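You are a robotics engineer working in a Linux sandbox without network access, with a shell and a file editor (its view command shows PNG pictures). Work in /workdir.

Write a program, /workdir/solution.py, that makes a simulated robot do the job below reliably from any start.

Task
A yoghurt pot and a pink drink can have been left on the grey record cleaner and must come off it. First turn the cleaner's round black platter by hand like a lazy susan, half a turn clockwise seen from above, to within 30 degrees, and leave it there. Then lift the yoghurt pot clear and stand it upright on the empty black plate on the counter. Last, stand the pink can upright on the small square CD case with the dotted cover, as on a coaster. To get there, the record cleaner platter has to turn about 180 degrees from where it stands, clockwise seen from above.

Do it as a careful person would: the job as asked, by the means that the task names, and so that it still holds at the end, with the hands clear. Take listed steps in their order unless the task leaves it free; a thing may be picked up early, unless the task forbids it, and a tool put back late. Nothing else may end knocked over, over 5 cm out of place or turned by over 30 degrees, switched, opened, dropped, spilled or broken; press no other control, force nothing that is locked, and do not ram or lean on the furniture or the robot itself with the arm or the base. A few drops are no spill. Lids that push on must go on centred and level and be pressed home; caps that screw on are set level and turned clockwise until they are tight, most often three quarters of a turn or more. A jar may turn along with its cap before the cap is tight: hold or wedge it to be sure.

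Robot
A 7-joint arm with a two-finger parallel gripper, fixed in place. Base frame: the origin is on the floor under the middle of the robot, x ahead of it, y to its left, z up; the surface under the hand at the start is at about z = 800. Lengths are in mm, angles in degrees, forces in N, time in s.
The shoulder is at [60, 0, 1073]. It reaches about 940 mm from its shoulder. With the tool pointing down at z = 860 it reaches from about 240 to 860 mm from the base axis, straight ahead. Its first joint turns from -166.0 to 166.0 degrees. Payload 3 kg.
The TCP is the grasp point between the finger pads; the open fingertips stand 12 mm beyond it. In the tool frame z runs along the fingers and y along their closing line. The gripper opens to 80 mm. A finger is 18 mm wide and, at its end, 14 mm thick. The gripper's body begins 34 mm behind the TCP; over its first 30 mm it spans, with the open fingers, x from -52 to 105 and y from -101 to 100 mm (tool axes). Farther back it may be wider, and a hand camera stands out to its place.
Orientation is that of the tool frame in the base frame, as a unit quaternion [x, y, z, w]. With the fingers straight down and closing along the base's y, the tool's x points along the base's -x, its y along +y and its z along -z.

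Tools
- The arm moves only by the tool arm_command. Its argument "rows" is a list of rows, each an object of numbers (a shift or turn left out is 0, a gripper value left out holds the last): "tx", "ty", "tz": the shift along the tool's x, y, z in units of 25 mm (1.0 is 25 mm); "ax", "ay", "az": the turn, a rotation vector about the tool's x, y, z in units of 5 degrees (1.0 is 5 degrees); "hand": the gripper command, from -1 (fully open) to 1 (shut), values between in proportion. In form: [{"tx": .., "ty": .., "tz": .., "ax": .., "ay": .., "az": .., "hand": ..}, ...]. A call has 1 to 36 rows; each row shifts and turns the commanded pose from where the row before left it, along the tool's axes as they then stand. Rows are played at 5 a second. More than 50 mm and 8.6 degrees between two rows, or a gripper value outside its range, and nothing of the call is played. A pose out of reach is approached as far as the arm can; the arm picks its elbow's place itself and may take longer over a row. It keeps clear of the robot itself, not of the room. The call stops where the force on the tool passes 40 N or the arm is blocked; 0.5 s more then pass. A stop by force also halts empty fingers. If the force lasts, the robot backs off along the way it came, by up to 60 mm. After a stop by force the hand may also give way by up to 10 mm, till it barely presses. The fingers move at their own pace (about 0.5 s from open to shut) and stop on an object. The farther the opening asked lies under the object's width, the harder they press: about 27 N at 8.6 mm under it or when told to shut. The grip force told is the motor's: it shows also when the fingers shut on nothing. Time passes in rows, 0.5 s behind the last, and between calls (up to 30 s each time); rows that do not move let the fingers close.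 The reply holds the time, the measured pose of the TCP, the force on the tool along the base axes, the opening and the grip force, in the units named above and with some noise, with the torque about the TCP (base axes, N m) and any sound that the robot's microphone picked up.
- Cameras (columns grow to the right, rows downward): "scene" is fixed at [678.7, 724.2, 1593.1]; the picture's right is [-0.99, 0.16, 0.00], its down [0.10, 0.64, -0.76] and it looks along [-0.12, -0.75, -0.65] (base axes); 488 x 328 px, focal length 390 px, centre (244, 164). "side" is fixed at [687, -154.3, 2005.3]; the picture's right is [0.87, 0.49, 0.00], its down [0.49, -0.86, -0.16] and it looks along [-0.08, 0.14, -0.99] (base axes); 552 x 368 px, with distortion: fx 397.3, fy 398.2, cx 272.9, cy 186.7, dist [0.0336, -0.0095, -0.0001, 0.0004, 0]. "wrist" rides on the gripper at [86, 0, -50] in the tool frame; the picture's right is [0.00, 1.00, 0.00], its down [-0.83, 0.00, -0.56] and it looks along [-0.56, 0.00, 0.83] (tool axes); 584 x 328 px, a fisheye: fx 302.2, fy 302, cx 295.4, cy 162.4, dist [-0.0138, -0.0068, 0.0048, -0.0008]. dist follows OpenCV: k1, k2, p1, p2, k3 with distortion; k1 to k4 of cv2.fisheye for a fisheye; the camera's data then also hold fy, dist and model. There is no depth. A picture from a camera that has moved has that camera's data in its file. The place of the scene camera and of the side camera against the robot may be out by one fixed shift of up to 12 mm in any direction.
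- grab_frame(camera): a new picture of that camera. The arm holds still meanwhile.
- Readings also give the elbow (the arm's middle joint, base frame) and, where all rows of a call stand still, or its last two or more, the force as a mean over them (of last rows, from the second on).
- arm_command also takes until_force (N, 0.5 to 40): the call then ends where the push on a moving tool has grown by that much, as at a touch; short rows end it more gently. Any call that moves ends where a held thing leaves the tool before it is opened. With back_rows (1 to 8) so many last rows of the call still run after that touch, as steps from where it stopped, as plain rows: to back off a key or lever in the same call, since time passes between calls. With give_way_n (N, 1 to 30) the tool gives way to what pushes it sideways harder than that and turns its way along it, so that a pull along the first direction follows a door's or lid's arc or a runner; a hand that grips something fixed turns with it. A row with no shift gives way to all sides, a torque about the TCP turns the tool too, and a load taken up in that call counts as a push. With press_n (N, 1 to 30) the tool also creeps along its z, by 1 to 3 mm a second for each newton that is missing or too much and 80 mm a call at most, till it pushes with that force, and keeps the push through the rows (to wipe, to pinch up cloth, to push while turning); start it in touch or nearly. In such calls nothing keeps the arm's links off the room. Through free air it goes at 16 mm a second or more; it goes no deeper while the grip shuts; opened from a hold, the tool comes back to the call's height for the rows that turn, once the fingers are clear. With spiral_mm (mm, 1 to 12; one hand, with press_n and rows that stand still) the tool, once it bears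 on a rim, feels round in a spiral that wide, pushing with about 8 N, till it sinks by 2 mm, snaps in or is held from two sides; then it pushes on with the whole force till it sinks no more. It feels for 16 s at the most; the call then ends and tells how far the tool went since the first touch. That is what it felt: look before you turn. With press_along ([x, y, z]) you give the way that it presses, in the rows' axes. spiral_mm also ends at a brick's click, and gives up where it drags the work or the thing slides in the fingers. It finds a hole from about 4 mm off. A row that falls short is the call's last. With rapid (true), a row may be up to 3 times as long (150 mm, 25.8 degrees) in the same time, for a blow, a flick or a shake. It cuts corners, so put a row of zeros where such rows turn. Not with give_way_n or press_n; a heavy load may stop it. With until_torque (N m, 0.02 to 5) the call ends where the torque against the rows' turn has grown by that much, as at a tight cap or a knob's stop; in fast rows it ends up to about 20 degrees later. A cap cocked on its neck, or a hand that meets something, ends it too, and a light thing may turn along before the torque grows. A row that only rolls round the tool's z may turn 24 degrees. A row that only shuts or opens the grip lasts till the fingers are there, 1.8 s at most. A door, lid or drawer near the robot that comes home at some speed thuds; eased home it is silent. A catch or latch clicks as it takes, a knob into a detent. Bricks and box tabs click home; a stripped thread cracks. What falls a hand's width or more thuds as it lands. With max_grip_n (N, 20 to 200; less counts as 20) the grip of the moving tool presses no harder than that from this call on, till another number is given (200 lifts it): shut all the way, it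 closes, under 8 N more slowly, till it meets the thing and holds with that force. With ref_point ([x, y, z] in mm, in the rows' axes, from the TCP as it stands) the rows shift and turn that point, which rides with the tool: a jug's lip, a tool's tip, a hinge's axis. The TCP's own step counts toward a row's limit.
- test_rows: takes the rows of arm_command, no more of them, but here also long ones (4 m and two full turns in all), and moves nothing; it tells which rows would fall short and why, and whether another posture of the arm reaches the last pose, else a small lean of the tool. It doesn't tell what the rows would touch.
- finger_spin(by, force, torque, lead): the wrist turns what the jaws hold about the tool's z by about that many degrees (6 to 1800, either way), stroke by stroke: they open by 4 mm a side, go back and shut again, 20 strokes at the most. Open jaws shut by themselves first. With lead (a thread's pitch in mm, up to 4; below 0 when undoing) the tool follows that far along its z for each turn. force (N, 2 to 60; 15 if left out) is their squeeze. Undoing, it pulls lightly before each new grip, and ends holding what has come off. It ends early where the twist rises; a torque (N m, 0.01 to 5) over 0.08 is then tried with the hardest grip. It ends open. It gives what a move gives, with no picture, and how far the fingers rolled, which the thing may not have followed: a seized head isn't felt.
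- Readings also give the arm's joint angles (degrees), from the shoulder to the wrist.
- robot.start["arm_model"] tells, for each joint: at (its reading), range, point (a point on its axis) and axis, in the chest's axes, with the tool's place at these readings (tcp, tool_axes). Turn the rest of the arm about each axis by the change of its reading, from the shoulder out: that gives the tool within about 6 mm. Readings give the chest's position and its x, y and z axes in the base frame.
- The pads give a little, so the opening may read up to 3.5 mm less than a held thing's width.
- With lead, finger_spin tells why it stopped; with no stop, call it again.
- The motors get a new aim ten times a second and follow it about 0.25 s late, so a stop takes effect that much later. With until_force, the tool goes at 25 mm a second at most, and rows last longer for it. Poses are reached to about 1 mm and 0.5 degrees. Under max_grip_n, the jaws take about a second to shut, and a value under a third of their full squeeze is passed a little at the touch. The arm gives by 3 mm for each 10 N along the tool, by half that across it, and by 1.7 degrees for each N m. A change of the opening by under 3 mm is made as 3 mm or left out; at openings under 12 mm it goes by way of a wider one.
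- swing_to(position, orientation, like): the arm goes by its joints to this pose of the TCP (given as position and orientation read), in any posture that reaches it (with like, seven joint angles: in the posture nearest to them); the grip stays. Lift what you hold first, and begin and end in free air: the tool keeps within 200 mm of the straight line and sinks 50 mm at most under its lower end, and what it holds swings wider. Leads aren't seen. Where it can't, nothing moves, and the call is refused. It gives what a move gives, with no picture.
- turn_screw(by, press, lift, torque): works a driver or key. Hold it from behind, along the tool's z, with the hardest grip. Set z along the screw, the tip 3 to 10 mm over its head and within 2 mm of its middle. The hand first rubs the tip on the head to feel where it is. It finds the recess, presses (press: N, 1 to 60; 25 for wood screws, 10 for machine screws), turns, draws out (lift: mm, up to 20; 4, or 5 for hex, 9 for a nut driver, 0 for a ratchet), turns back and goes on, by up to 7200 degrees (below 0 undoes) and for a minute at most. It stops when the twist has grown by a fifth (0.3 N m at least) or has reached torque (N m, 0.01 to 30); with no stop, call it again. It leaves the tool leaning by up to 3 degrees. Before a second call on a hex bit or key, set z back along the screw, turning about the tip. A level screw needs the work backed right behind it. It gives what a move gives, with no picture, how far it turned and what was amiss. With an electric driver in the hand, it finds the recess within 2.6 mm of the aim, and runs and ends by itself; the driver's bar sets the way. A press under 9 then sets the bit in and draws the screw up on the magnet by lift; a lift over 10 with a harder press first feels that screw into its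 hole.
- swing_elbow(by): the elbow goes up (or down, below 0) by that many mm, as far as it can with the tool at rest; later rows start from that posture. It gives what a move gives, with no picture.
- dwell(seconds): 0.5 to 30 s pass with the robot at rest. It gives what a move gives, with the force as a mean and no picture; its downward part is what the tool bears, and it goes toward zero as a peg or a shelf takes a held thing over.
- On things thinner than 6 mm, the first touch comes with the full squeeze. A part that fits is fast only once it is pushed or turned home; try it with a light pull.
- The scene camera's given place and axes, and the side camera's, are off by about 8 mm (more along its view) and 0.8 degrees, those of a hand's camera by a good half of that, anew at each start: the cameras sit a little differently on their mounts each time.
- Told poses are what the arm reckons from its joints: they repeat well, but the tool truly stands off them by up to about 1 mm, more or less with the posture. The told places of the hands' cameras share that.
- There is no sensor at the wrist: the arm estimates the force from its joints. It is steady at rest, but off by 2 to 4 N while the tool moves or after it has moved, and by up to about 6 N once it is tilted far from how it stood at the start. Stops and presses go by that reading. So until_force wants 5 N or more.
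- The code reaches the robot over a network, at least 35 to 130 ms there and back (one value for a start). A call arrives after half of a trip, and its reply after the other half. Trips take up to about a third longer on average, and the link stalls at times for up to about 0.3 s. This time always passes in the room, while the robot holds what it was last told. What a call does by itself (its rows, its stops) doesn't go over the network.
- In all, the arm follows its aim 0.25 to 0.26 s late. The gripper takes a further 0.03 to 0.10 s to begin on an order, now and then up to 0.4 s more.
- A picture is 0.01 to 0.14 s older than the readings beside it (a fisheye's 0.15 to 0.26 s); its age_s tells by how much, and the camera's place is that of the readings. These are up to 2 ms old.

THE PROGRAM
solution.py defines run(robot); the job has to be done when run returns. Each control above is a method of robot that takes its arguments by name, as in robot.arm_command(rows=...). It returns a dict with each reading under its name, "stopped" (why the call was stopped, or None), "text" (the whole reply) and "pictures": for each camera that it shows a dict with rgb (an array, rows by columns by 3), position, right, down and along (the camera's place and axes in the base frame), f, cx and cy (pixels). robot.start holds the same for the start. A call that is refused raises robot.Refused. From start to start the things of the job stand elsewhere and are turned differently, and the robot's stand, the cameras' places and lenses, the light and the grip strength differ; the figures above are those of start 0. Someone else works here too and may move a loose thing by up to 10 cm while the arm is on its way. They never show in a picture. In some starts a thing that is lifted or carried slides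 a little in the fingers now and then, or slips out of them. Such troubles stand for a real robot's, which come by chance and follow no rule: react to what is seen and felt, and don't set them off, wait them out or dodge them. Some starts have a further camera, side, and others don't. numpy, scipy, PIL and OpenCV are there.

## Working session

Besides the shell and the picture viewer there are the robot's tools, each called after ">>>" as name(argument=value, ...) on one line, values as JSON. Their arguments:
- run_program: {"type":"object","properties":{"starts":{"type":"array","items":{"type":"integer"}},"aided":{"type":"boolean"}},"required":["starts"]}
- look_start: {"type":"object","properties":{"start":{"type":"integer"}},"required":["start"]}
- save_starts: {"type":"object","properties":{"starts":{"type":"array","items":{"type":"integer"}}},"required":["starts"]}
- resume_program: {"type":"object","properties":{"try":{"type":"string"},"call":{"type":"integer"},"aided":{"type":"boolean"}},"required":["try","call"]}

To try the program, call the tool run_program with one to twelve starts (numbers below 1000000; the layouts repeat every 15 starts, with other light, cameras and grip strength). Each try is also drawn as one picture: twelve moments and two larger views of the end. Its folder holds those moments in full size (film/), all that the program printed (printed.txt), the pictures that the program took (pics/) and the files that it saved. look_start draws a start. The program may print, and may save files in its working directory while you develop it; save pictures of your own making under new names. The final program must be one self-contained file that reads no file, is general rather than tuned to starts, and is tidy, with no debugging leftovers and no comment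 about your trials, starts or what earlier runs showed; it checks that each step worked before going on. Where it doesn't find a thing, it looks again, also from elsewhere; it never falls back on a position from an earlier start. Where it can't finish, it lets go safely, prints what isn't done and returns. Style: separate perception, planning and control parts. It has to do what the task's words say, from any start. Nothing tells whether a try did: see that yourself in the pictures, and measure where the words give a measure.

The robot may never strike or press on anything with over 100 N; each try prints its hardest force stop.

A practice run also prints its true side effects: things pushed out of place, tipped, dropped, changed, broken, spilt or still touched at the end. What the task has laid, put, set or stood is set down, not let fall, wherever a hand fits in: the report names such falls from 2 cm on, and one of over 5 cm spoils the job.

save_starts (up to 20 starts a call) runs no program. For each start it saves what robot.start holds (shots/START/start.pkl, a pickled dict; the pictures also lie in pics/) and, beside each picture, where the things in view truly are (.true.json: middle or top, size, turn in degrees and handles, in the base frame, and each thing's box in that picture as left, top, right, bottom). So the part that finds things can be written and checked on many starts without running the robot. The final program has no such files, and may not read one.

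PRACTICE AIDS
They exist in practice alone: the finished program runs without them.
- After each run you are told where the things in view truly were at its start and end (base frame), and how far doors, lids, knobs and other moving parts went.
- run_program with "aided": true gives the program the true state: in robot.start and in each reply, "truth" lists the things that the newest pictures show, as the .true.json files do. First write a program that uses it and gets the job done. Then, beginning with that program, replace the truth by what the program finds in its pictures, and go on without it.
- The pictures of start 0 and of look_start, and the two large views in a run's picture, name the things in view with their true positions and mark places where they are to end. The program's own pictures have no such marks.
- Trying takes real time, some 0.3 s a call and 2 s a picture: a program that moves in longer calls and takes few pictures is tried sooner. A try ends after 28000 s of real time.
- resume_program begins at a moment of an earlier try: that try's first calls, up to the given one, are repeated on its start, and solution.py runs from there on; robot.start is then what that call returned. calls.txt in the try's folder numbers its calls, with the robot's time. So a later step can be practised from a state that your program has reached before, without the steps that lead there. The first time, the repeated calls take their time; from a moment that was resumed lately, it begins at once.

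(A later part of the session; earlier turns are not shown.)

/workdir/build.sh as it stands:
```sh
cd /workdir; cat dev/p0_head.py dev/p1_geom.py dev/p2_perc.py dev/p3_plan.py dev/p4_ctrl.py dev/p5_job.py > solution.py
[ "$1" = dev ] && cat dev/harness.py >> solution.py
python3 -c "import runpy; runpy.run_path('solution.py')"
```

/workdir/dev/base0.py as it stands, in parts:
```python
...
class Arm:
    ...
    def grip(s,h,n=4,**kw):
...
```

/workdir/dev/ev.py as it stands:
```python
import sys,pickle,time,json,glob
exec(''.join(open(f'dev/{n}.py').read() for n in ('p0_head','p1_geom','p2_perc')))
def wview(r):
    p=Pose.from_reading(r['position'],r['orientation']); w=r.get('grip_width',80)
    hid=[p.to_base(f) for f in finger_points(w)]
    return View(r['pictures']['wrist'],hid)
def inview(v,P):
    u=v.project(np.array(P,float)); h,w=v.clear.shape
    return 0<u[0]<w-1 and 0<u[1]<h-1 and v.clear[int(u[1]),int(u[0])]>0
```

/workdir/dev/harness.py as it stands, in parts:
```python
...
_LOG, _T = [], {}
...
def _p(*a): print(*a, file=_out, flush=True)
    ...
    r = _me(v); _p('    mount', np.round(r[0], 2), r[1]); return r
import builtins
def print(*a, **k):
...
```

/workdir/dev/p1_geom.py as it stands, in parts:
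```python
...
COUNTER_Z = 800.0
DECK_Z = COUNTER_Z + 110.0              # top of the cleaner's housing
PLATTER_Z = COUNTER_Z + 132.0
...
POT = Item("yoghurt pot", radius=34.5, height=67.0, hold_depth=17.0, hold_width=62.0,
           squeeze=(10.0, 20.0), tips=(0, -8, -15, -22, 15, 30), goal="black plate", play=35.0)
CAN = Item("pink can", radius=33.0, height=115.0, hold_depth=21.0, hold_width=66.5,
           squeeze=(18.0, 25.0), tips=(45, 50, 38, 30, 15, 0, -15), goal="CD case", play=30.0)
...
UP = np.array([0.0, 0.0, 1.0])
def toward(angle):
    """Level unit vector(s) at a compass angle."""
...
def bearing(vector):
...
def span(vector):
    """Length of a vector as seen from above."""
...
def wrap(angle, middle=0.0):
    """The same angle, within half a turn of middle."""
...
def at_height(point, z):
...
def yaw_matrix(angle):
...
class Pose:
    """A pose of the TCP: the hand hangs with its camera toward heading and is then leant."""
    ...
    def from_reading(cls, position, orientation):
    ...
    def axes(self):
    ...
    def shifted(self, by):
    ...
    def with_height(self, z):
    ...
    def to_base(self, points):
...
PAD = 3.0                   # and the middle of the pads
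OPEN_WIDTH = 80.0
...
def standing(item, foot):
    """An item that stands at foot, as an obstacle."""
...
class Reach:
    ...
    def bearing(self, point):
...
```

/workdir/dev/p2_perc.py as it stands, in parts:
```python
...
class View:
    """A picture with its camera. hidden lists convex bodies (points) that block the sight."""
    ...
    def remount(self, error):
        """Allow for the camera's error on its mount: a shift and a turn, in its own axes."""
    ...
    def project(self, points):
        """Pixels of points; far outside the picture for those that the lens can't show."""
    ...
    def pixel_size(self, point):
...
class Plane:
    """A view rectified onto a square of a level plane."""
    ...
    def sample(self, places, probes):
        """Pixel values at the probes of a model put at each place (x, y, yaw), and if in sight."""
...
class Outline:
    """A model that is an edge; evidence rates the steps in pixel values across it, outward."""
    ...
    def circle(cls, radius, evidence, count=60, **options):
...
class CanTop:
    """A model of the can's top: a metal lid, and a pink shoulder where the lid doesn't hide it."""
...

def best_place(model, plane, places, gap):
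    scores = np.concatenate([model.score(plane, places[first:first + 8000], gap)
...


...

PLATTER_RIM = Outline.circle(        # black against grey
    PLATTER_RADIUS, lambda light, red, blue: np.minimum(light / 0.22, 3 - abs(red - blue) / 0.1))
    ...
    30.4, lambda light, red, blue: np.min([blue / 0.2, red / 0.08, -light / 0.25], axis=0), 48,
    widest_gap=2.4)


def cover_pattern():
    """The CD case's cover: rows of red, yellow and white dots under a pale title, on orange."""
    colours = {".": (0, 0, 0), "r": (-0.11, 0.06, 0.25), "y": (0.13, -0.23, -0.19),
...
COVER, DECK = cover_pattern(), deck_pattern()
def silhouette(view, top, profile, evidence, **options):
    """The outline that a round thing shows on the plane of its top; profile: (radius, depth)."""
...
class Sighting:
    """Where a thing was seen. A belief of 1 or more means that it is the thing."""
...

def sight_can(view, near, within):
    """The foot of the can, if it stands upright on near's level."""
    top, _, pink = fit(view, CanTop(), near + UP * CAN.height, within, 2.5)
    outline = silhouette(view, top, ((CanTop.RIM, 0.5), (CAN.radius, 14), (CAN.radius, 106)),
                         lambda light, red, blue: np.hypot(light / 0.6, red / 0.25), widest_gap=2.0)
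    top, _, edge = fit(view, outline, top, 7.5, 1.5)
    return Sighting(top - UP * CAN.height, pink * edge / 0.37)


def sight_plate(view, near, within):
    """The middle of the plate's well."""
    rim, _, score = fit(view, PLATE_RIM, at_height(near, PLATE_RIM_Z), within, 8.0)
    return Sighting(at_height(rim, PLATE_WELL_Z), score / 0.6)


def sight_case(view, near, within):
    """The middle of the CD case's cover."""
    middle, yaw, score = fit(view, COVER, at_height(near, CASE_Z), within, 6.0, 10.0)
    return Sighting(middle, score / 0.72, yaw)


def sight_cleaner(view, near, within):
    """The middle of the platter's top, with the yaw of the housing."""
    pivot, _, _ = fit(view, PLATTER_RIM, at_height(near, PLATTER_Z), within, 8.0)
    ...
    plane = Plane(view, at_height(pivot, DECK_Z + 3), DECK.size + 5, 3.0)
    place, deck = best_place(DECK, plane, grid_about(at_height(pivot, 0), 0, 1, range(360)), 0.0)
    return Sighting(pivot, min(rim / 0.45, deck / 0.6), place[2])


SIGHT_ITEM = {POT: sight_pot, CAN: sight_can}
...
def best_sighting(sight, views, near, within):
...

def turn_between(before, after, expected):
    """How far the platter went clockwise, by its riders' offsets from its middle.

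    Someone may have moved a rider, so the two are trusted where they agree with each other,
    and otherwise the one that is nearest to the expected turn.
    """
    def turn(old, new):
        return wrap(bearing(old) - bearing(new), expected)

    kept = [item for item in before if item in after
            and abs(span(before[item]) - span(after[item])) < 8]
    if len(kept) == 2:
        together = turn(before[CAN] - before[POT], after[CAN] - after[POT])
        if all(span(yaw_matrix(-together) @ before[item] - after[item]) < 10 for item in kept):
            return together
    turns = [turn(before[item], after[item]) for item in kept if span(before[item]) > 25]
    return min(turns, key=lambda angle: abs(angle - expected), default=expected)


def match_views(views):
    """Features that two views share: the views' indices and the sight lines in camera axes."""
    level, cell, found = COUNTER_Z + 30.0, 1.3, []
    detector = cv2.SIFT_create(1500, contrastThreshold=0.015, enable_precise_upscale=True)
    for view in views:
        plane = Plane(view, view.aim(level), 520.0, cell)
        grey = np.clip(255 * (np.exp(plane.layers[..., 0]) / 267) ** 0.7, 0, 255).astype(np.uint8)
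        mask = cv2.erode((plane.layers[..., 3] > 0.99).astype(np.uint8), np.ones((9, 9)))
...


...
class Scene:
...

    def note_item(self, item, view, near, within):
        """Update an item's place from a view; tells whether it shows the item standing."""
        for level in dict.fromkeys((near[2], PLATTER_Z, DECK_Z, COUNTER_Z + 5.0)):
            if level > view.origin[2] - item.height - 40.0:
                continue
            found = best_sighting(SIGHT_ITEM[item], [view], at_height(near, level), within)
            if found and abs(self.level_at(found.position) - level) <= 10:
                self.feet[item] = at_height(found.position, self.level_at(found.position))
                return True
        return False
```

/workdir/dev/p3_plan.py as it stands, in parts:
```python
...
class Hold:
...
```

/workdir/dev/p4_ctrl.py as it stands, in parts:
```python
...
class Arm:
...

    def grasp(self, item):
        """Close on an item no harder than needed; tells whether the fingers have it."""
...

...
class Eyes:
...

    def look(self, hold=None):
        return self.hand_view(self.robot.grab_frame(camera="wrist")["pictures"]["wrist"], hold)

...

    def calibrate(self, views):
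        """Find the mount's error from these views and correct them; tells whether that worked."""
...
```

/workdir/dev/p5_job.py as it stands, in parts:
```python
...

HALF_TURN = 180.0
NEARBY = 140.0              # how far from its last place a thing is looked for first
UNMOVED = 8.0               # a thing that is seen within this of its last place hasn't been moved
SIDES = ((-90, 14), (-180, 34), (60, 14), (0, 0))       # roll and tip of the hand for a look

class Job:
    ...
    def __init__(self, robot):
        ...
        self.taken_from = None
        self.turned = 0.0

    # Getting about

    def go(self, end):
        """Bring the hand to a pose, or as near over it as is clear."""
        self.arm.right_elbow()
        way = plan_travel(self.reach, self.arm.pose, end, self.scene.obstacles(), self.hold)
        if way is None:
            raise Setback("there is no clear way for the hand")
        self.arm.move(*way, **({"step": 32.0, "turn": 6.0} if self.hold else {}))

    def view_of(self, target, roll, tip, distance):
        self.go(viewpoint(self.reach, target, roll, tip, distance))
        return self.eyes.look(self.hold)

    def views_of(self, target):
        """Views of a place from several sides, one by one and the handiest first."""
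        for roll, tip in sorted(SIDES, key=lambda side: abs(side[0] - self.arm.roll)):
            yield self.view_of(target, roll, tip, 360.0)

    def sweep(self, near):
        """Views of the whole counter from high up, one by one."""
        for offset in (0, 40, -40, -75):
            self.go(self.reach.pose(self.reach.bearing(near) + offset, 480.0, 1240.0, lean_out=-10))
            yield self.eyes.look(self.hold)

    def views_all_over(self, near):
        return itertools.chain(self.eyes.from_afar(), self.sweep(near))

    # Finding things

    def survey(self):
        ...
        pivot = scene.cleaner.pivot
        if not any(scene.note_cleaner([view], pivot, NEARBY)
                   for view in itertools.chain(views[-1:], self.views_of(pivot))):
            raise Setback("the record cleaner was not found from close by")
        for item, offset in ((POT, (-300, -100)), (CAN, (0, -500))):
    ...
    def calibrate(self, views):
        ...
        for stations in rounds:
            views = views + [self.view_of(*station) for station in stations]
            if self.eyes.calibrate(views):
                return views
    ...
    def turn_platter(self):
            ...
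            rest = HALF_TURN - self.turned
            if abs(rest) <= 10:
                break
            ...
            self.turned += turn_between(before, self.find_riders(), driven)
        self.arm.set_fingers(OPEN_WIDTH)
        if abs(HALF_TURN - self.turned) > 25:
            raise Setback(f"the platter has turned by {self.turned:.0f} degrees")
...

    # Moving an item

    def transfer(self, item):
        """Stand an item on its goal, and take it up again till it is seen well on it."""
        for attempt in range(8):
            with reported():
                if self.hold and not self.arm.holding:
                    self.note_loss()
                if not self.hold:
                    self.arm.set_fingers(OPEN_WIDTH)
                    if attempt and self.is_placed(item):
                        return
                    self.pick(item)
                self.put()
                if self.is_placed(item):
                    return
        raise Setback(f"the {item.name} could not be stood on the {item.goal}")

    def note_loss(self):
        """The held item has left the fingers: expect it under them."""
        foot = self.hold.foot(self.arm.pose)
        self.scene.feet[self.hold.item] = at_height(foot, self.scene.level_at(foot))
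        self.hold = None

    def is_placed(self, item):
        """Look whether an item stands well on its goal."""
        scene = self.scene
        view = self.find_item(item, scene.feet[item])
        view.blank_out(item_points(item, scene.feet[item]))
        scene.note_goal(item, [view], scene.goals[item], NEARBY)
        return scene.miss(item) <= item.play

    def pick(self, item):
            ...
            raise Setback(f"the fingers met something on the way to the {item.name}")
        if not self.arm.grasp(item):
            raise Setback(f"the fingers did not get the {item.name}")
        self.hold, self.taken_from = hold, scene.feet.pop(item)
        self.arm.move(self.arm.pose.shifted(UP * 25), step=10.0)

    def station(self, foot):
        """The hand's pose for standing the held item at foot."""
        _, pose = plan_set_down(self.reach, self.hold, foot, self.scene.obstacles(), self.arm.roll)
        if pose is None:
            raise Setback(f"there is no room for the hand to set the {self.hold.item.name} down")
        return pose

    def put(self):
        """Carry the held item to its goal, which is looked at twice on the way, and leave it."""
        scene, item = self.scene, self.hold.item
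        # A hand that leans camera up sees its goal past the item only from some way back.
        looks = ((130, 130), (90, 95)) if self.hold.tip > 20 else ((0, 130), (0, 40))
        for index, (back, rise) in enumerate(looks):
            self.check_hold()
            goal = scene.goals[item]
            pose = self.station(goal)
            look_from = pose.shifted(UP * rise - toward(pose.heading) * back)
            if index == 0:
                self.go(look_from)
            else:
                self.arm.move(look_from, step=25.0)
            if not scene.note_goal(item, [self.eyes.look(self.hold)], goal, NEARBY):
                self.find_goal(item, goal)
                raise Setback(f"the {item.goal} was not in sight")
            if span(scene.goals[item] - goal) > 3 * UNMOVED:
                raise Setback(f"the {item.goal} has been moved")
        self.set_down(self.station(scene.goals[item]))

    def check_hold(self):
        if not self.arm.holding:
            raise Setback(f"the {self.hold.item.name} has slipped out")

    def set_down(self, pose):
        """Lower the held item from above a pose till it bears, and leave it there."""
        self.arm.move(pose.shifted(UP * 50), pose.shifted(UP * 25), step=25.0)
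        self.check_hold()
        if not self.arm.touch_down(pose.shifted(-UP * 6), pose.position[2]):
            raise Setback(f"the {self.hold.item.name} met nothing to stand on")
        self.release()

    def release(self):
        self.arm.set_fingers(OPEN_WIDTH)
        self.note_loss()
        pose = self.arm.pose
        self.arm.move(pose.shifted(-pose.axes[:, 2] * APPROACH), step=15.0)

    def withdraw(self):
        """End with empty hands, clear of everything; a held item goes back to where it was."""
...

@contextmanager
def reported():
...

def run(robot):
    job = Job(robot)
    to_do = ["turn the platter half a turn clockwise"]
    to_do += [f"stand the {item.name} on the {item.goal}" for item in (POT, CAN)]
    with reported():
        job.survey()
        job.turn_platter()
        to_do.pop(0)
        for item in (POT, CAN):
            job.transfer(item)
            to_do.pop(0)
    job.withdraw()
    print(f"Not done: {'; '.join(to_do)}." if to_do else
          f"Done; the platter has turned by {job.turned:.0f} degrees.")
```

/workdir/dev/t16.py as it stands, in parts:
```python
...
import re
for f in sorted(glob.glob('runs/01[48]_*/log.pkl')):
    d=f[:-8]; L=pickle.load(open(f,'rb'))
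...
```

View /workdir/tmp_hold.png

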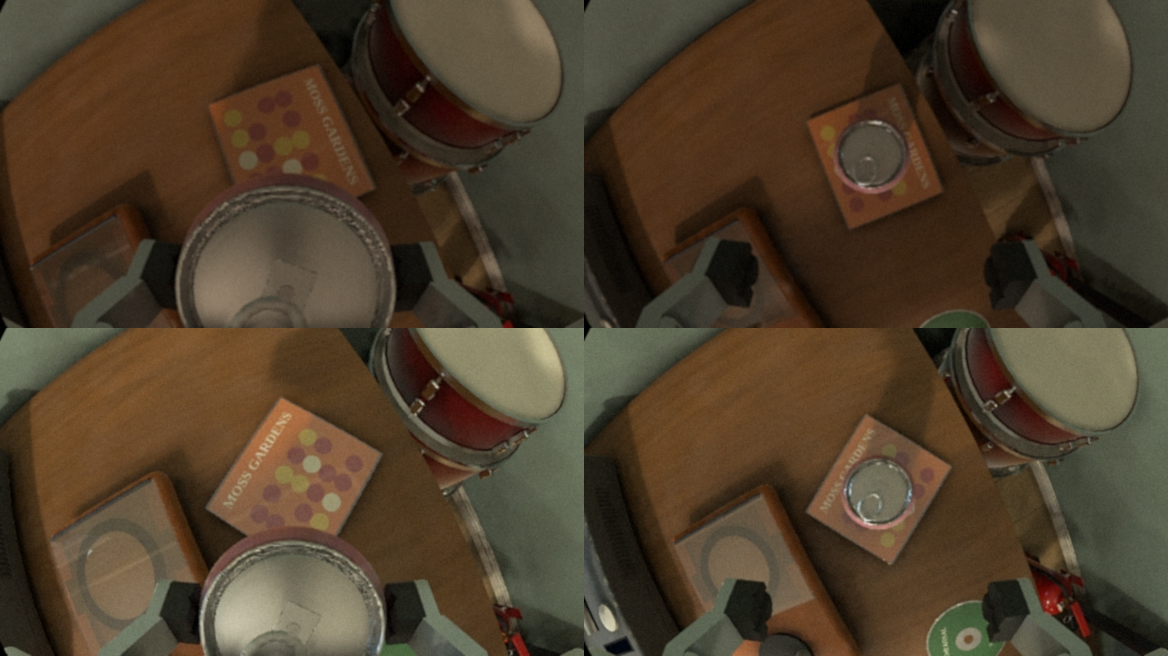

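```bash
cd /workdir && cat dev/t8.py; time python3 dev/t8.py can 'runs/018*/log.pkl' | tail -40
```

```text
exec(open('dev/ev.py').read())
import os
files=sorted(glob.glob(sys.argv[2] if len(sys.argv)>2 else 'runs/00[6-7]*/log.pkl'))
which=sys.argv[1]
name,item,sight={'can':('drink can',CAN,sight_can),'pot':('yoghurt pot',POT,sight_pot)}[which]
rng=np.random.default_rng(0)
good=[];bad=[];false=[];t0=time.time();n=0
for f in files:
    L=pickle.load(open(f,'rb')); tr=open(os.path.dirname(f)+'/trace.txt').read()
    import re
    m=re.findall(r'mount \[(.*?)\]',tr)
    if not m: continue
    err=np.array(m[-1].split(),float)
    for r in L[1:]:
        if 'wrist' not in r['pictures'] or 'known' not in r: continue
        v=wview(r).remount(err)
        t=[x for x in r.get('truth',[]) if x['name']==name]
        k=r['known'].get(name)
        if not k: continue
        foot=np.array(k['centre'],float)-UP*item.height/2
        lv=[z for z in (932,806,810) if abs(foot[2]-z)<3]
        if not lv or 50<r['grip_width']<70: continue
        foot[2]=min(lv,key=lambda z:abs(z-foot[2]))
        top=foot+UP*item.height
        vis=bool(t) and np.mean([inview(v,top+toward(a)*30) for a in np.arange(0,360,30.)])>0.7
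        near=foot+np.r_[rng.uniform(-60,60,2),0]
        s=sight(v,near,140.); n+=1
        e=span(s.position-foot); d=np.linalg.norm(v.origin-top)
        if vis:
            if e<6 and s.belief>=1: good.append((s.belief,e))
            else: bad.append((f[5:-8],r['call'],round(s.belief,2),round(e,1),round(d)))
        if e>10: false.append((round(s.belief,2),f[5:-8],r['call']))
        far=foot+toward(rng.uniform(0,360))*215
        s=sight(v,far,140.)
        if span(s.position-foot)>10: false.append((round(s.belief,2),f[5:-8],r['call'],np.round(s.position[:2]).tolist()))
g=np.array(good); print('good',len(g),'belief pct',np.round(np.percentile(g[:,0],[0,5,25,50]),2),'err',np.round(np.percentile(g[:,1],[50,90,100]),1),'time',(time.time()-t0)/n/2)
print('missed',len(bad),bad[:40]); print('false',sorted(false,key=lambda x:-x[0])[:8])
good 101 belief pct [1.07 1.21 1.55 1.82] err [1.3 2.8 5.4] time 0.12472537419734857
missed 6 [('018_start201', 6, 0.71, 0.3, 250), ('018_start201', 10, 0.92, 0.8, 252), ('018_start204', 72, 1.25, 6.0, 242), ('018_start206', 70, 1.26, 7.0, 255), ('018_start210', 34, 0.98, 1.9, 225), ('018_start210', 72, 1.04, 6.2, 237)]
false [(0.91, '018_start202', 35), (0.79, '018_start210', 72, [664.0, -553.0]), (0.68, '018_start200', 30), (0.66, '018_start204', 31, [407.0, 754.0]), (0.63, '018_start211', 30), (0.62, '018_start206', 36), (0.61, '018_start203', 23, [454.0, 478.0]), (0.61, '018_start210', 15)]
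real	0m49.120s
user	0m50.632s
sys	0m2.536s
```

```bash
cd /workdir && cp -r dev dev_bak_018 && python3 - <<'EOF'
s=open('dev/p2_perc.py').read()
old=s[s.index('def best_place('):s.index('PLATTER_RIM = ')]
new='''def best_places(model, plane, places, gap, count=1):
    """The best places for a model, well apart from each other."""
    scores = np.concatenate([model.score(plane, places[first:first + 8000], gap)
                             for first in range(0, len(places), 8000)])
    best = []
    for _ in range(count):
        best.append(places[np.argmax(scores)])
        scores[np.hypot(*(places - best[-1])[:, :2].T) < model.size / 2] = -np.inf
    return best


def grid_about(place, half, step, yaws=(0.0,)):
    ticks = np.arange(-(half // step), half // step + 1) * step
    return np.stack(np.meshgrid(ticks, ticks, yaws), axis=-1).reshape(-1, 3) + place


def refine(view, model, place, level, step, yaw_step):
    """The best position, yaw and score of a model close to a place that is good to one step."""
    middle = at_height(place, level)
    pixel = view.pixel_size(middle)
    plane = Plane(view, middle, model.size + 4 * step, max(0.4, pixel * 0.7))
    while step > 0.3:
        step, yaw_step = step / 2, yaw_step / 2
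        places = grid_about(place, 2.5 * step, step, np.unique(np.arange(-2, 3) * yaw_step))
        place, = best_places(model, plane, places, max(step, 1.3 * pixel))
    score = float(model.score(plane, place[None], max(2.0, 2.2 * pixel))[0])
    return at_height(place, level), place[2], score


def fit(view, model, near, within, step, yaw_step=0.0):
    """Slide, and with a yaw_step turn, a model about near and at its level, coarse to fine.

    Returns the best position, its yaw and a score of at most 1.
    """
    plane = Plane(view, near, within + model.size, step / 2)
    yaws = np.arange(0.0, 360.0, yaw_step) if yaw_step else (0.0,)
    places = grid_about(at_height(near, 0), within, step, yaws)
    candidates = best_places(model, plane, places, step, 3 if within > model.size else 1)
    return max((refine(view, model, place, near[2], step, yaw_step) for place in candidates),
               key=lambda found: found[2])


'''
s=s.replace(old,new)
s=s.replace('''    place, deck = best_place(DECK, plane, grid_about(at_height(pivot, 0), 0, 1, range(360)), 0.0)
    return Sighting(pivot, min(rim / 0.45, deck / 0.6), place[2])''','''    deck = DECK.score(plane, grid_about(at_height(pivot, 0), 0, 1, range(360)), 0.0)
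    return Sighting(pivot, min(rim / 0.45, deck.max() / 0.6), float(deck.argmax()))''')
open('dev/p2_perc.py','w').write(s)
EOF
cat > dev/t17.py <<'EOF'
exec(open('dev/ev.py').read())
import re
rng=np.random.default_rng(1)
for step in (2.5,2.0):
  def sc(view,near,within):
    top, _, pink = fit(view, CanTop(), near + UP * CAN.height, within, step)
    return top,pink
  out=[];t0=time.time();n=0
  for f in sorted(glob.glob('runs/018_*/log.pkl')):
    d=f[:-8]; L=pickle.load(open(f,'rb'))
    m=np.array(re.findall(r'mount \[(.*?)\]',open(d+'/trace.txt').read())[-1].split(),float)
    r=L[-1]; v=wview(r).remount(m); foot=at_height(r['known']['drink can']['centre'],810)
    res=[sc(v,foot+np.r_[rng.uniform(-20,20,2),0],210.) for _ in range(6)]; n+=6
    out.append(f"{sum(span(t-foot)<8 for t,p in res)}/{np.median([p for t,p in res]):.2f}/{np.median([span(t-foot) for t,p in res]):.1f}")
  print(step,out,(time.time()-t0)/n)
EOF
python3 dev/t17.py
```

```text
2.5 ['6/0.92/0.6', '6/0.81/0.6', '6/0.93/0.9', '6/0.95/1.8', '6/0.86/0.4', '6/0.93/0.7', '6/0.86/1.5', '0/0.94/148.7', '6/0.88/0.9', '6/0.89/1.6', '6/0.75/1.3', '6/0.83/1.0'] 0.24133426282140943
2.0 ['6/0.91/0.7', '6/0.81/0.6', '6/0.93/1.0', '6/0.95/1.8', '6/0.86/0.4', '6/0.93/0.7', '6/0.86/1.6', '0/0.94/148.6', '6/0.88/0.9', '6/0.89/1.5', '6/0.75/1.3', '6/0.83/1.0'] 0.3534560667143928
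```

```bash
cd /workdir && cat > dev/t18.py <<'EOF'
exec(open('dev/ev.py').read())
import re
R=[]
for f in sorted(glob.glob('runs/01[48]_*/log.pkl')):
    d=f[:-8]; L=pickle.load(open(f,'rb'))
    m=np.array(re.findall(r'mount \[(.*?)\]',open(d+'/trace.txt').read())[-1].split(),float)
    for r in L[1:]:
        if 'wrist' not in r['pictures'] or 50<r['grip_width']<70: continue
        t=[x for x in r['truth'] if x['name']=='drink can']
        if not t: continue
        foot=np.array(t[0]['centre'],float)-UP*57.5
        lv=[z for z in (932,810) if abs(foot[2]-z)<3]
        if not lv: continue
        foot[2]=lv[0]; v=wview(r).remount(m); T=foot+UP*115
        if np.mean([inview(v,T+toward(a)*30) for a in np.arange(0,360,30.)])<0.5: continue
        top,_,pink=fit(v,CanTop(),T+[3,-4,0],20.,2.5)
        outline = silhouette(v, top, ((CanTop.RIM, 0.5), (CAN.radius, 14), (CAN.radius, 106)),
                         lambda light, red, blue: np.hypot(light / 0.6, red / 0.25), widest_gap=2.0)
        t2,_,edge=fit(v,outline,top,7.5,1.5)
        t3,_,e3=fit(v,outline,top,1.5,1.5)
        R.append((lv[0],np.linalg.norm(v.origin-T),pink,edge,span(top-T),span(t2-T),span((top+t2)/2-T),span(t3-T),e3))
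R=np.array(R)
for name,sel in (('case',R[:,0]==810),('near',(R[:,0]==932)&(R[:,1]<200)),('far',(R[:,0]==932)&(R[:,1]>=200))):
    X=R[sel&(R[:,2]*R[:,3]>.37)]; print(name,len(X),sel.sum())
    for k,n in ((4,'pink'),(5,'edge'),(6,'mean'),(7,'edge1.5')): print('  ',n,np.round(np.percentile(X[:,k],[50,90,100]),1))
    print('   belief',np.round(np.percentile(X[:,2]*X[:,3]/.37,[0,10,50]),2),np.round(np.percentile(X[:,2]*X[:,8]/.37,[0,10,50]),2))
EOF
python3 dev/t18.py
```

```text
case 19 19
   pink [1.  1.5 1.7]
   edge [4.4 6.3 7. ]
   mean [2.  3.6 4.1]
   edge1.5 [1.5 3.5 4.2]
   belief [1.04 1.12 1.27] [0.95 1.   1.2 ]
near 42 42
   pink [1.3 2.3 3.2]
   edge [0.8 1.9 2.3]
   mean [1.  2.  2.7]
   edge1.5 [0.8 1.9 2.3]
   belief [1.47 1.72 1.97] [1.47 1.72 1.97]
far 138 145
   pink [2.4 5.2 7.7]
   edge [1.3 2.7 4.6]
   mean [1.6 3.7 6.1]
   edge1.5 [1.3 2.6 6.8]
   belief [1.06 1.33 1.8 ] [1.01 1.33 1.79]
```

```bash
cd /workdir && python3 - <<'EOF'
s=open('dev/p2_perc.py').read()
old=s[s.index('def fit(view'):s.index('PLATTER_RIM = ')]
new='''def fits(view, model, near, within, step, yaw_step=0.0):
    """Slide, and with a yaw_step turn, a model about near and at its level, coarse to fine.

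    Returns the best few places, each as its position, its yaw and a score of at most 1.
    """
    plane = Plane(view, near, within + model.size, step / 2)
    yaws = np.arange(0.0, 360.0, yaw_step) if yaw_step else (0.0,)
    places = grid_about(at_height(near, 0), within, step, yaws)
    return [refine(view, model, place, near[2], step, yaw_step)
            for place in best_places(model, plane, places, step, 3 if within > model.size else 1)]


def fit(*arguments):
    return max(fits(*arguments), key=lambda found: found[2])


'''
s=s.replace(old,new)
old=s[s.index('def sight_can('):s.index('def sight_plate(')]
new='''def sight_can(view, near, within):
    """The foot of the can, if it stands upright on near's level."""
    sightings = []
    for top, _, pink in fits(view, CanTop(), near + UP * CAN.height, within, 2.5):
        outline = silhouette(view, top, ((CanTop.RIM, 0.5), (CAN.radius, 14), (CAN.radius, 106)),
                             lambda light, red, blue: np.hypot(light / 0.6, red / 0.25),
                             widest_gap=2.0)
        top, _, edge = fit(view, outline, top, 7.5, 1.5)
        sightings.append(Sighting(top - UP * CAN.height, pink * edge / 0.37))
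    return max(sightings, key=lambda sighting: sighting.belief)


def can_depth(view, pads):
    """How far the top of the held can stands over the middle of the pads; None if it isn't seen."""
    places, rated = grid_about(at_height(pads, 0), 2.0, 0.25), []
    for depth in np.arange(3.0, 28.0, 0.75):
        plane = Plane(view, pads + UP * depth, HELD_RIM.size + 4.0, 0.25)
        rated.append((HELD_RIM.score(plane, places, 1.0).max(), depth))
    score, depth = max(rated)
    return depth if score > 0.6 else None


'''
s=s.replace(old,new)
s=s.replace('''    widest_gap=2.4)

''','''    widest_gap=2.4)
HELD_RIM = Outline.circle(           # the held can's metal rim against its shoulder and the pads
    27.3, lambda light, red, blue: np.maximum(red / 0.2, -light / 0.4), 90, widest_gap=0.6)

''',1)
old=s[s.index('def turn_between('):s.index('def match_views(')]
new='''def turn_between(before, after, expected):
    """How far the platter went clockwise, by its riders' offsets from its middle.

    Someone may have moved a rider, so the two are trusted where they have kept their places
    to each other. Otherwise the expected turn stands unless no rider bears it out.
    """
    def turn(old, new):
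        return wrap(bearing(old) - bearing(new), expected)

    def misses(angle):
        return [yaw_matrix(-angle) @ before[item] - after[item] for item in riders]

    riders = [item for item in before if item in after]
    if len(riders) == 2:
        together = turn(before[CAN] - before[POT], after[CAN] - after[POT])
        first, second = misses(together)
        if span(first - second) < 8 and span(first) < 20:
            return together
    if any(span(miss) < 15 for miss in misses(expected)):
        return expected
    turns = [turn(before[item], after[item]) for item in riders
             if span(before[item]) > 25 and abs(span(before[item]) - span(after[item])) < 10]
    return min(turns, key=lambda angle: abs(angle - expected), default=expected)


'''
s=s.replace(old,new)
open('dev/p2_perc.py','w').write(s)
EOF
cat > dev/t14.py <<'EOF'
exec(open('dev/ev.py').read())
D=pickle.load(open('dev/held.pkl','rb'))
E=[];t0=time.time()
for n,pic,pos,ori,w,m,true in D:
    p=Pose.from_reading(pos,ori)
    d=can_depth(View(pic).remount(m),p.to_base([0,0,PAD])); E.append(np.nan if d is None else d-true)
print(np.round([np.mean(E),np.std(E),min(E),max(E),(time.time()-t0)/len(D)],2)); print(np.round(E,1).tolist())
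EOF
python3 dev/t14.py; python3 dev/t8.py can 'runs/01[48]*/log.pkl' | cut -c1-600 & python3 dev/t8.py pot 'runs/01[48]*/log.pkl' | cut -c1-600; wait
```

```text
[ 0.5   1.11 -1.42  3.09  0.57]
[-0.6, -0.5, 0.2, -0.9, -0.6, -0.7, -0.7, -0.6, -1.0, -0.6, 0.2, 0.0, -0.1, -0.0, -0.5, -0.6, -0.0, -0.4, 2.0, 2.2, -0.3, 0.1, -0.2, -0.1, 2.5, 0.3, -0.1, -0.1, 2.1, 1.4, 1.8, 1.4, 1.3, 0.4, 0.3, 1.4, 0.2, 0.1, 2.9, 2.9, 0.4, 1.2, 1.9, 0.7, 3.1, 2.6, 2.3, 2.3, -0.0, -1.4, 1.0, 0.7, -0.8, -0.8, 1.3, 0.2, 0.2, 0.6, 0.4, 1.6, -0.1, 0.4, -0.2, -0.9]
good 194 belief pct [1.45 1.54 1.61 1.63] err [0.8 1.9 3.3] time 0.1131954384477515
missed 0 []
false [(0.79, '014_start29', 16), (0.73, '018_start209', 16), (0.5, '014_start101', 8), (0.48, '018_start201', 15, [234.0, 630.0]), (0.45, '018_start201', 17, [312.0, 632.0]), (0.44, '014_start111', 17), (0.4, '014_start111', 17, [312.0, 632.0]), (0.4, '018_start204', 21, [162.0, 1011.0])]
good 175 belief pct [1.06 1.22 1.55 1.83] err [1.3 2.8 5.9] time 0.3093935629216636
missed 8 [('014_start111', 6, 0.52, 1.8, 268), ('014_start111', 10, 0.55, 2.3, 269), ('014_start111', 64, 1.14, 6.6, 256), ('018_start201', 6, 0.71, 0.4, 250), ('018_start201', 10, 0.92, 0.7, 252), ('018_start206', 70, 1.26, 7.0, 255), ('018_start210', 34, 0.98, 1.9, 225), ('018_start210', 72, 1.03, 6.1, 237)]
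false [(1.06, '014_start105', 64, [434.0, -489.0]), (1.02, '018_start209', 44, [89.0, 851.0]), (0.97, '014_start29', 44, [80.0, 862.0]), (0.96, '018_start210', 72, [440.0, -486.0]), (0.92, '018_start202', 35), (0.91, '018_start202', 35, [316.0, 712.0]), (0.88, '018_start200', 65, [538.0, -540.0]), (0.88, '018_start207', 77, [672.0, 6.0])]
```

```bash
cd /workdir && cat > dev/t19.py <<'EOF'
exec(open('dev/ev.py').read())
import re
from PIL import Image
T=[];F=[];tiles=[]
def stats(v,top):
    pl=Plane(v,top,40.,1.0); place=at_height(top,0)[None]
    out=[]
    for rad in (8,16,23.5,31):
        x,seen=pl.sample(place,CanTop.SPOKES*rad); out.append(np.median(x[seen],axis=0) if seen.any() else np.full(3,np.nan))
    return np.array(out)
rng=np.random.default_rng(0)
for f in sorted(glob.glob('runs/01[48]_*/log.pkl')):
    d=f[:-8]; L=pickle.load(open(f,'rb'))
    m=np.array(re.findall(r'mount \[(.*?)\]',open(d+'/trace.txt').read())[-1].split(),float)
    for r in L[1:]:
        if 'wrist' not in r['pictures'] or 50<r['grip_width']<70: continue
        k=r['known'].get('drink can')
        if not k: continue
        foot=np.array(k['centre'],float)-UP*57.5
        lv=[z for z in (932,810) if abs(foot[2]-z)<3]
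        if not lv: continue
        foot[2]=lv[0]; v=wview(r).remount(m)
        if r['call']%2 and lv[0]==932: continue
        for top,_,pink in fits(v,CanTop(),foot+UP*115,300.,2.5):
            o=silhouette(v, top, ((CanTop.RIM, 0.5), (CAN.radius, 14), (CAN.radius, 106)),lambda light, red, blue: np.hypot(light / 0.6, red / 0.25), widest_gap=2.0)
            t2,_,e=fit(v,o,top,7.5,1.5); b=pink*e/.37
            if span(t2-foot)<9 and b>.8: T.append((b,stats(v,top)))
            elif b>.75:
                F.append((b,stats(v,top),d[5:],r['call'],np.round(top[:2])))
                t=np.arange(-75,75,1.0); a,c=np.meshgrid(t,t); P=top+np.dstack([a,c,0*a])
                tiles.append(np.clip(255*(cv2.remap(v.rgb,v.project(P).astype(np.float32),None,cv2.INTER_LINEAR)/255)**.7,0,255).astype(np.uint8))
S=np.array([s for b,s in T])
print(len(T)); 
for q in (0,5,50,95,100): print(q,np.round(np.nanpercentile(S[:,:,1:],q,axis=0),2).tolist())
for b,s,*n in sorted(F,key=lambda x:-x[0])[:16]: print(round(b,2),n,np.round(s[:,1:],2).tolist())
o=np.argsort([-f[0] for f in F])[:16]; tl=[tiles[i] for i in o]+[tiles[0]*0]*16
Image.fromarray(np.vstack([np.hstack(tl[i:i+8]) for i in (0,8)])).save('tmp_hold.png')
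EOF
python3 dev/t19.py
```

```text
133
0 [[-0.16, -0.21], [-0.15, -0.23], [-0.13, -0.2], [-0.13, -0.26]]
5 [[-0.05, -0.19], [-0.05, -0.19], [-0.04, -0.18], [-0.01, -0.25]]
50 [[0.04, -0.14], [0.04, -0.14], [0.04, -0.12], [0.18, -0.08]]
95 [[0.09, -0.06], [0.09, -0.07], [0.08, -0.05], [0.35, -0.01]]
100 [[0.12, 0.08], [0.12, 0.08], [0.11, 0.02], [0.38, 0.01]]
1.06 ['018_start200', 22, array([535., -50.])] [[-0.10999999940395355, -0.27000001072883606], [-0.2800000011920929, -0.46000000834465027], [-0.25999999046325684, -0.44999998807907104], [0.25, -0.44999998807907104]]
1.04 ['018_start209', 44, array([ 93., 844.])] [[0.10000000149011612, -0.1599999964237213], [0.12999999523162842, -0.14000000059604645], [0.15000000596046448, -0.1599999964237213], [0.14000000059604645, -0.20000000298023224]]
1.02 ['018_start211', 22, array([501.,   1.])] [[-0.14000000059604645, -0.25999999046325684], [-0.25999999046325684, -0.4300000071525574], [-0.20000000298023224, -0.41999998688697815], [0.23999999463558197, -0.4300000071525574]]
0.98 ['014_start29', 44, array([ 83., 858.])] [[-0.019999999552965164, -0.03999999910593033], [-0.019999999552965164, -0.10000000149011612], [0.09000000357627869, -0.14000000059604645], [0.07999999821186066, -0.17000000178813934]]
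0.94 ['018_start209', 44, array([131., 877.])] [[nan, nan], [nan, nan], [0.18, -0.22], [0.11, -0.17]]
0.93 ['018_start208', 63, array([826., -70.])] [[0.7300000190734863, -0.23999999463558197], [0.18000000715255737, -0.20999999344348907], [0.20999999344348907, -0.23000000417232513], [0.3199999928474426, -0.25]]
0.9 ['018_start208', 63, array([795., -76.])] [[nan, nan], [nan, nan], [0.7, -0.2], [1.16, -0.26]]
0.89 ['018_start200', 65, array([ 533., -547.])] [[0.7200000286102295, -0.23000000417232513], [0.25, -0.20000000298023224], [0.1899999976158142, -0.20999999344348907], [0.3400000035762787, -0.2199999988079071]]
0.88 ['018_start209', 16, array([295., 477.])] [[nan, nan], [-0.22, -0.39], [-0.13, -0.38], [0.31, -0.42]]
0.88 ['018_start207', 77, array([682.,  -2.])] [[1.0299999713897705, -0.23000000417232513], [0.23000000417232513, -0.25999999046325684], [0.14000000059604645, -0.2199999988079071], [0.15000000596046448, -0.20999999344348907]]
0.85 ['014_start29', 44, array([121., 883.])] [[nan, nan], [nan, nan], [0.12, -0.18], [0.03, -0.1]]
0.83 ['014_start29', 16, array([291., 472.])] [[-0.029999999329447746, -0.23000000417232513], [-0.2199999988079071, -0.3799999952316284], [-0.18000000715255737, -0.3700000047683716], [0.27000001072883606, -0.38999998569488525]]
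0.82 ['018_start210', 24, array([667.,  43.])] [[0.07999999821186066, -0.23000000417232513], [0.07999999821186066, -0.2199999988079071], [0.10000000149011612, -0.25], [0.25, -0.23999999463558197]]
0.78 ['018_start210', 72, array([ 667., -556.])] [[0.05999999865889549, -0.25999999046325684], [0.05999999865889549, -0.25], [0.07999999821186066, -0.27000001072883606], [0.3400000035762787, -0.25]]
0.76 ['014_start103', 4, array([103., 329.])] [[0.15000000596046448, -0.2199999988079071], [0.029999999329447746, -0.03999999910593033], [0.12999999523162842, -0.05000000074505806], [0.3100000023841858, -0.10999999940395355]]
```

View /workdir/tmp_hold.png

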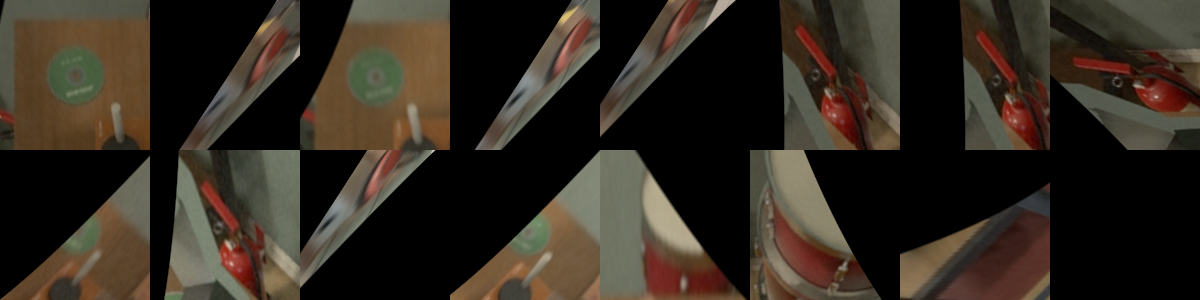

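```bash
cd /workdir && python3 - <<'EOF'
s=open('dev/p2_perc.py').read()
old=s[s.index('    def note_item(self'):]
new='''    def note_item(self, item, view, near, within):
        """Update an item's place from a view; tells whether it shows the item standing."""
        levels = dict.fromkeys((near[2], PLATTER_Z, DECK_Z, COUNTER_Z + 5.0))
        for level, window in [(near[2], 15.0)] + [(level, within) for level in levels]:
            if level > view.origin[2] - item.height - 40.0:
                continue
            found = best_sighting(SIGHT_ITEM[item], [view], at_height(near, level), window)
            if found and abs(self.level_at(found.position) - level) <= 10:
                self.feet[item] = at_height(found.position, self.level_at(found.position))
                return True
        return False


'''
s=s.replace(old,new)
open('dev/p2_perc.py','w').write(s)

s=open('dev/p4_ctrl.py').read()
old=s[s.index('    def look(self, hold=None):'):s.index('    def calibrate(self, views):')]
new='''    def picture(self, camera):
        return self.robot.grab_frame(camera=camera)["pictures"][camera]

    def look(self, hold=None):
        return self.hand_view(self.picture("wrist"), hold)

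    def from_afar(self):
        """New views of the fixed cameras, one by one; they place things only roughly."""
        return (View(self.picture(camera)) for camera in self.fixed_cameras)

    def held_can_depth(self):
        view = View(self.picture("wrist")).remount(self.mount_error)
        return can_depth(view, self.arm.pose.to_base([0, 0, PAD]))

'''
s=s.replace(old,new)
open('dev/p4_ctrl.py','w').write(s)

s=open('dev/p5_job.py').read()
old=s[s.index('    # Getting about'):s.index('    def views_all_over(')]
new='''    # Getting about

    def go(self, end):
        """Bring the hand to a pose, or as near over it as is clear."""
        self.note_loss()
        self.arm.right_elbow()
        way = plan_travel(self.reach, self.arm.pose, end, self.scene.obstacles(), self.hold)
        if way is None:
            raise Setback("there is no clear way for the hand")
        self.arm.move(*way, precision=8.0 if self.hold else 3.0)

    def views_from(self, poses):
        """Views from these poses, one by one; those that the hand can't get to are left out."""
        for pose in poses:
            with reported():
                self.go(pose)
                yield self.eyes.look(self.hold)

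    def views_of(self, target):
        """Views of a place from several sides, the handiest first."""
        sides = sorted(SIDES, key=lambda side: abs(side[0] - self.arm.roll))
        return self.views_from(viewpoint(self.reach, target, *side, 360.0) for side in sides)

    def sweep(self, near):
        """Views of the whole counter from high up."""
        ahead = self.reach.bearing(near)
        return self.views_from(self.reach.pose(ahead + offset, 480.0, 1240.0, lean_out=-10)
                               for offset in (0, 40, -40, -75))

'''
s=s.replace(old,new)
s=s.replace('''        if not any(scene.note_cleaner([view], pivot, NEARBY)
                   for view in itertools.chain(views[-1:], self.views_of(pivot))):
            raise''','''        if not (scene.note_cleaner(views[1:], pivot, NEARBY)
                or any(scene.note_cleaner([v], pivot, NEARBY) for v in self.views_of(pivot))):
            raise''')
s=s.replace('''            views = views + [self.view_of(*station) for station in stations]
''','''            views = views + list(self.views_from(viewpoint(self.reach, *s) for s in stations))
''')
old=s[s.index('    # Moving an item'):s.index('    def is_placed(')]
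new='''    # Moving an item

    def transfer(self, item):
        """Stand an item on its goal, and take it up again till it is seen well on it."""
        for attempt in range(10):
            with reported():
                if not self.hold:
                    self.pick(item)
                    self.lift(mind_slide=item is CAN and attempt < 5)
                self.put()
            self.note_loss()
            if not self.hold and self.is_placed(item):
                return
        raise Setback(f"the {item.name} could not be stood on the {item.goal}")

    def note_loss(self):
        """Where the held item has left the fingers, expect it under them."""
        if self.hold and not self.arm.holding:
            foot = self.hold.foot(self.arm.pose)
            self.scene.feet[self.hold.item] = at_height(foot, self.scene.level_at(foot))
            self.hold = None
            self.arm.open()

'''
s=s.replace(old,new)
old=s[s.index('        if not self.arm.grasp(item):'):s.index('    def station(')]
new='''        if not self.arm.grasp(item):
            self.arm.open()
            raise Setback(f"the fingers did not get the {item.name}")
        self.hold, self.taken_from = hold, scene.feet.pop(item)

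    def lift(self, mind_slide):
        """Raise the held item a little; a can that slides down is put back for a new grip."""
        pose = self.arm.pose
        before = self.eyes.held_can_depth() if mind_slide else None
        self.arm.move(pose.shifted(UP * HOVER), step=10.0, precision=8.0)
        after = self.eyes.held_can_depth() if before else None
        if after and before - after > 3.0:
            self.set_down(pose)
            raise Setback(f"the {CAN.name} has slid in the fingers")

'''
s=s.replace(old,new)
old=s[s.index('    def put(self):'):s.index('@contextmanager')]
new='''    def put(self):
        """Carry the held item to its goal, see that this is still there, and leave it on it."""
        scene, item = self.scene, self.hold.item
        goal = scene.goals[item]
        pose = self.station(goal)
        # A hand that leans camera up sees its goal past the item only from some way back.
        back = toward(pose.heading) * (100.0 if self.hold.tip > 20 else 0.0)
        self.go(pose.shifted(UP * 130 - back))
        if not scene.note_goal(item, [self.eyes.look(self.hold)], goal, NEARBY):
            self.find_goal(item, goal)
            raise Setback(f"the {item.goal} was not in sight")
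        if span(scene.goals[item] - goal) > 3 * UNMOVED:
            raise Setback(f"the {item.goal} has been moved")
        pose = self.station(scene.goals[item])
        self.arm.move(pose.shifted(UP * 55), pose.shifted(UP * HOVER), step=35.0)
        self.set_down(pose)

    def set_down(self, pose):
        """Lower the held item from just above a pose till it bears, and leave it there."""
        if not self.arm.holding:
            raise Setback(f"the {self.hold.item.name} has slipped out")
        if not self.arm.touch_down(pose.shifted(-UP * 6), pose.position[2]):
            raise Setback(f"the {self.hold.item.name} met nothing to stand on")
        self.release()

    def release(self):
        self.arm.open()
        self.note_loss()
        pose = self.arm.pose
        self.arm.move(pose.shifted(-pose.axes[:, 2] * APPROACH), step=15.0)

    def withdraw(self):
        """End with empty hands, clear of everything; a held item goes back to where it was."""
        self.note_loss()
        if self.hold:
            with reported():
                pose = self.station(self.taken_from)
                self.go(pose.shifted(UP * HOVER))
                self.set_down(pose)
        with reported():
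            self.note_loss()
            if self.hold:
                pose = self.arm.pose
                self.arm.feel(pose.shifted(UP * (COUNTER_Z - 5.0 - self.hold.foot(pose)[2])))
                self.release()
            self.arm.open()
            self.go(self.arm.pose.with_height(max(self.arm.pose.position[2], 1150.0)))


'''
s=s.replace(old,new)
s=s.replace('''        self.arm.set_fingers(OPEN_WIDTH)
        if abs(HALF''','''        self.arm.open()
        if abs(HALF''')
s=s.replace('''SIDES = (''','''HOVER = 25.0                # a held item is lifted and lowered slowly over this height
SIDES = (''')
old=s[s.index('def run(robot):'):]
new='''def run(robot):
    job = Job(robot)
    to_do = ["turn the platter half a turn clockwise"]
    to_do += [f"stand the {item.name} on the {item.goal}" for item in (POT, CAN)]
    with reported():
        job.survey()
        job.turn_platter()
        to_do.pop(0)
        job.transfer(POT)
        pot_step = to_do.pop(0)
        job.transfer(CAN)
        to_do[0] = pot_step
        if not job.is_placed(POT):
            job.transfer(POT)
        to_do.clear()
    job.withdraw()
    print(f"Not done: {'; '.join(to_do)}." if to_do else
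          f"Done; the platter has turned by {job.turned:.0f} degrees.")
'''
s=s.replace(old,new)
open('dev/p5_job.py','w').write(s)

s=open('dev/p4_ctrl.py').read()
s=s.replace('''    def grasp(self, item):''','''    def open(self):
        if self.opening < OPEN_WIDTH:
            self.set_fingers(OPEN_WIDTH)

    def grasp(self, item):''')
open('dev/p4_ctrl.py','w').write(s)
EOF
grep -n "set_fingers\|view_of(" dev/p5_job.py; bash build.sh dev
```

```text
122:        self.arm.set_fingers(0.0)
```

```bash
cd /workdir && python3 - <<'EOF'
s=open('dev/p5_job.py').read()
s=s.replace('note_loss','note_empty_hand')
s=s.replace('"""Where the held item has left the fingers, expect it under them."""','"""If the held item has left the fingers, expect it under them."""')
s=s.replace('''        self.turned = 0.0

''','''        self.turned = 0.0
        self.placed = {POT: False, CAN: False}

    def left_to_do(self):
        turned = abs(HALF_TURN - self.turned) <= TURN_PLAY
        steps = [] if turned else ["turn the platter half a turn clockwise"]
        return steps + [f"stand the {item.name} on the {item.goal}"
                        for item, placed in self.placed.items() if not placed]

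''',1)
s=s.replace('HALF_TURN = 180.0\n','HALF_TURN, TURN_PLAY = 180.0, 22.0\n')
s=s.replace('if abs(HALF_TURN - self.turned) > 25:','if abs(HALF_TURN - self.turned) > TURN_PLAY:')
s=s.replace('if abs(rest) <= 10:','if abs(rest) <= 8:')
s=s.replace('''        scene = self.scene
        view = self.find_item(item, scene.feet[item])
''','''        scene, self.placed[item] = self.scene, False
        view = self.find_item(item, scene.feet[item])
''')
s=s.replace('''        return scene.miss(item) <= item.play
''','''        self.placed[item] = scene.miss(item) <= item.play
        return self.placed[item]
''')
old=s[s.index('def run(robot):'):]
new='''def run(robot):
    job = Job(robot)
    with reported():
        job.survey()
        job.turn_platter()
        job.transfer(POT)
        job.transfer(CAN)
        if not job.is_placed(POT):
            job.transfer(POT)
    job.withdraw()
    if job.left_to_do():
        print(f"Not done: {'; '.join(job.left_to_do())}.")
    else:
        print(f"Done; the platter has turned by {job.turned:.0f} degrees.")
'''
s=s.replace(old,new)
open('dev/p5_job.py','w').write(s)
h=open('dev/harness.py').read()
h=h.replace('import builtins','''_cd = can_depth
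def can_depth(v, pads):
    r = _cd(v, pads); t = _T.get('drink can'); _p('    depth', r, 'true', t and round(t['centre'][2] + 57.5 - pads[2], 1)); return r
import builtins''')
open('dev/harness.py','w').write(h)
open('dev/perturb.py','w').write('''
# ---- development: a wrong memory stands for a thing that has been moved ----
_rng, _once = np.random.default_rng(), set()
def _wrap_job(name, spoil):
    plain = getattr(Job, name)
    def spoiled(self, *a, **k):
        key = (name, self.hold.item.name if self.hold else getattr(a[0], 'name', '') if a else '')
        if key not in _once:
            _once.add(key)
            if _rng.random() < 0.7: spoil(self, *a)
        return plain(self, *a, **k)
    setattr(Job, name, spoiled)
def _shift(): return toward(_rng.uniform(0, 360)) * _rng.uniform(25, 100)
def _spoil_goal(self):
    by = _shift(); self.scene.goals[self.hold.item] = self.scene.goals[self.hold.item] + by; _p('  ## goal', np.round(by))
def _spoil_item(self, item):
    for _ in range(200):
        by = _shift(); new = self.scene.feet[item] + by
        if span(new - self.scene.cleaner.pivot) < 105 and all(span(new - f) > 75 for i, f in self.scene.feet.items() if i is not item):
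            self.scene.feet[item] = new; _p('  ## item', item.name, np.round(by)); return
_wrap_job('put', _spoil_goal); _wrap_job('pick', _spoil_item)
''')
b=open('build.sh').read()
b=b.replace('python3 -c','[ "$2" = perturb ] && cat dev/perturb.py >> solution.py\npython3 -c')
open('build.sh','w').write(b)
EOF
bash build.sh dev perturb; tail -5 solution.py | cut -c1-100
```

```text
    for _ in range(200):
        by = _shift(); new = self.scene.feet[item] + by
        if span(new - self.scene.cleaner.pivot) < 105 and all(span(new - f) > 75 for i, f in self.sc
            self.scene.feet[item] = new; _p('  ## item', item.name, np.round(by)); return
_wrap_job('put', _spoil_goal); _wrap_job('pick', _spoil_item)
```

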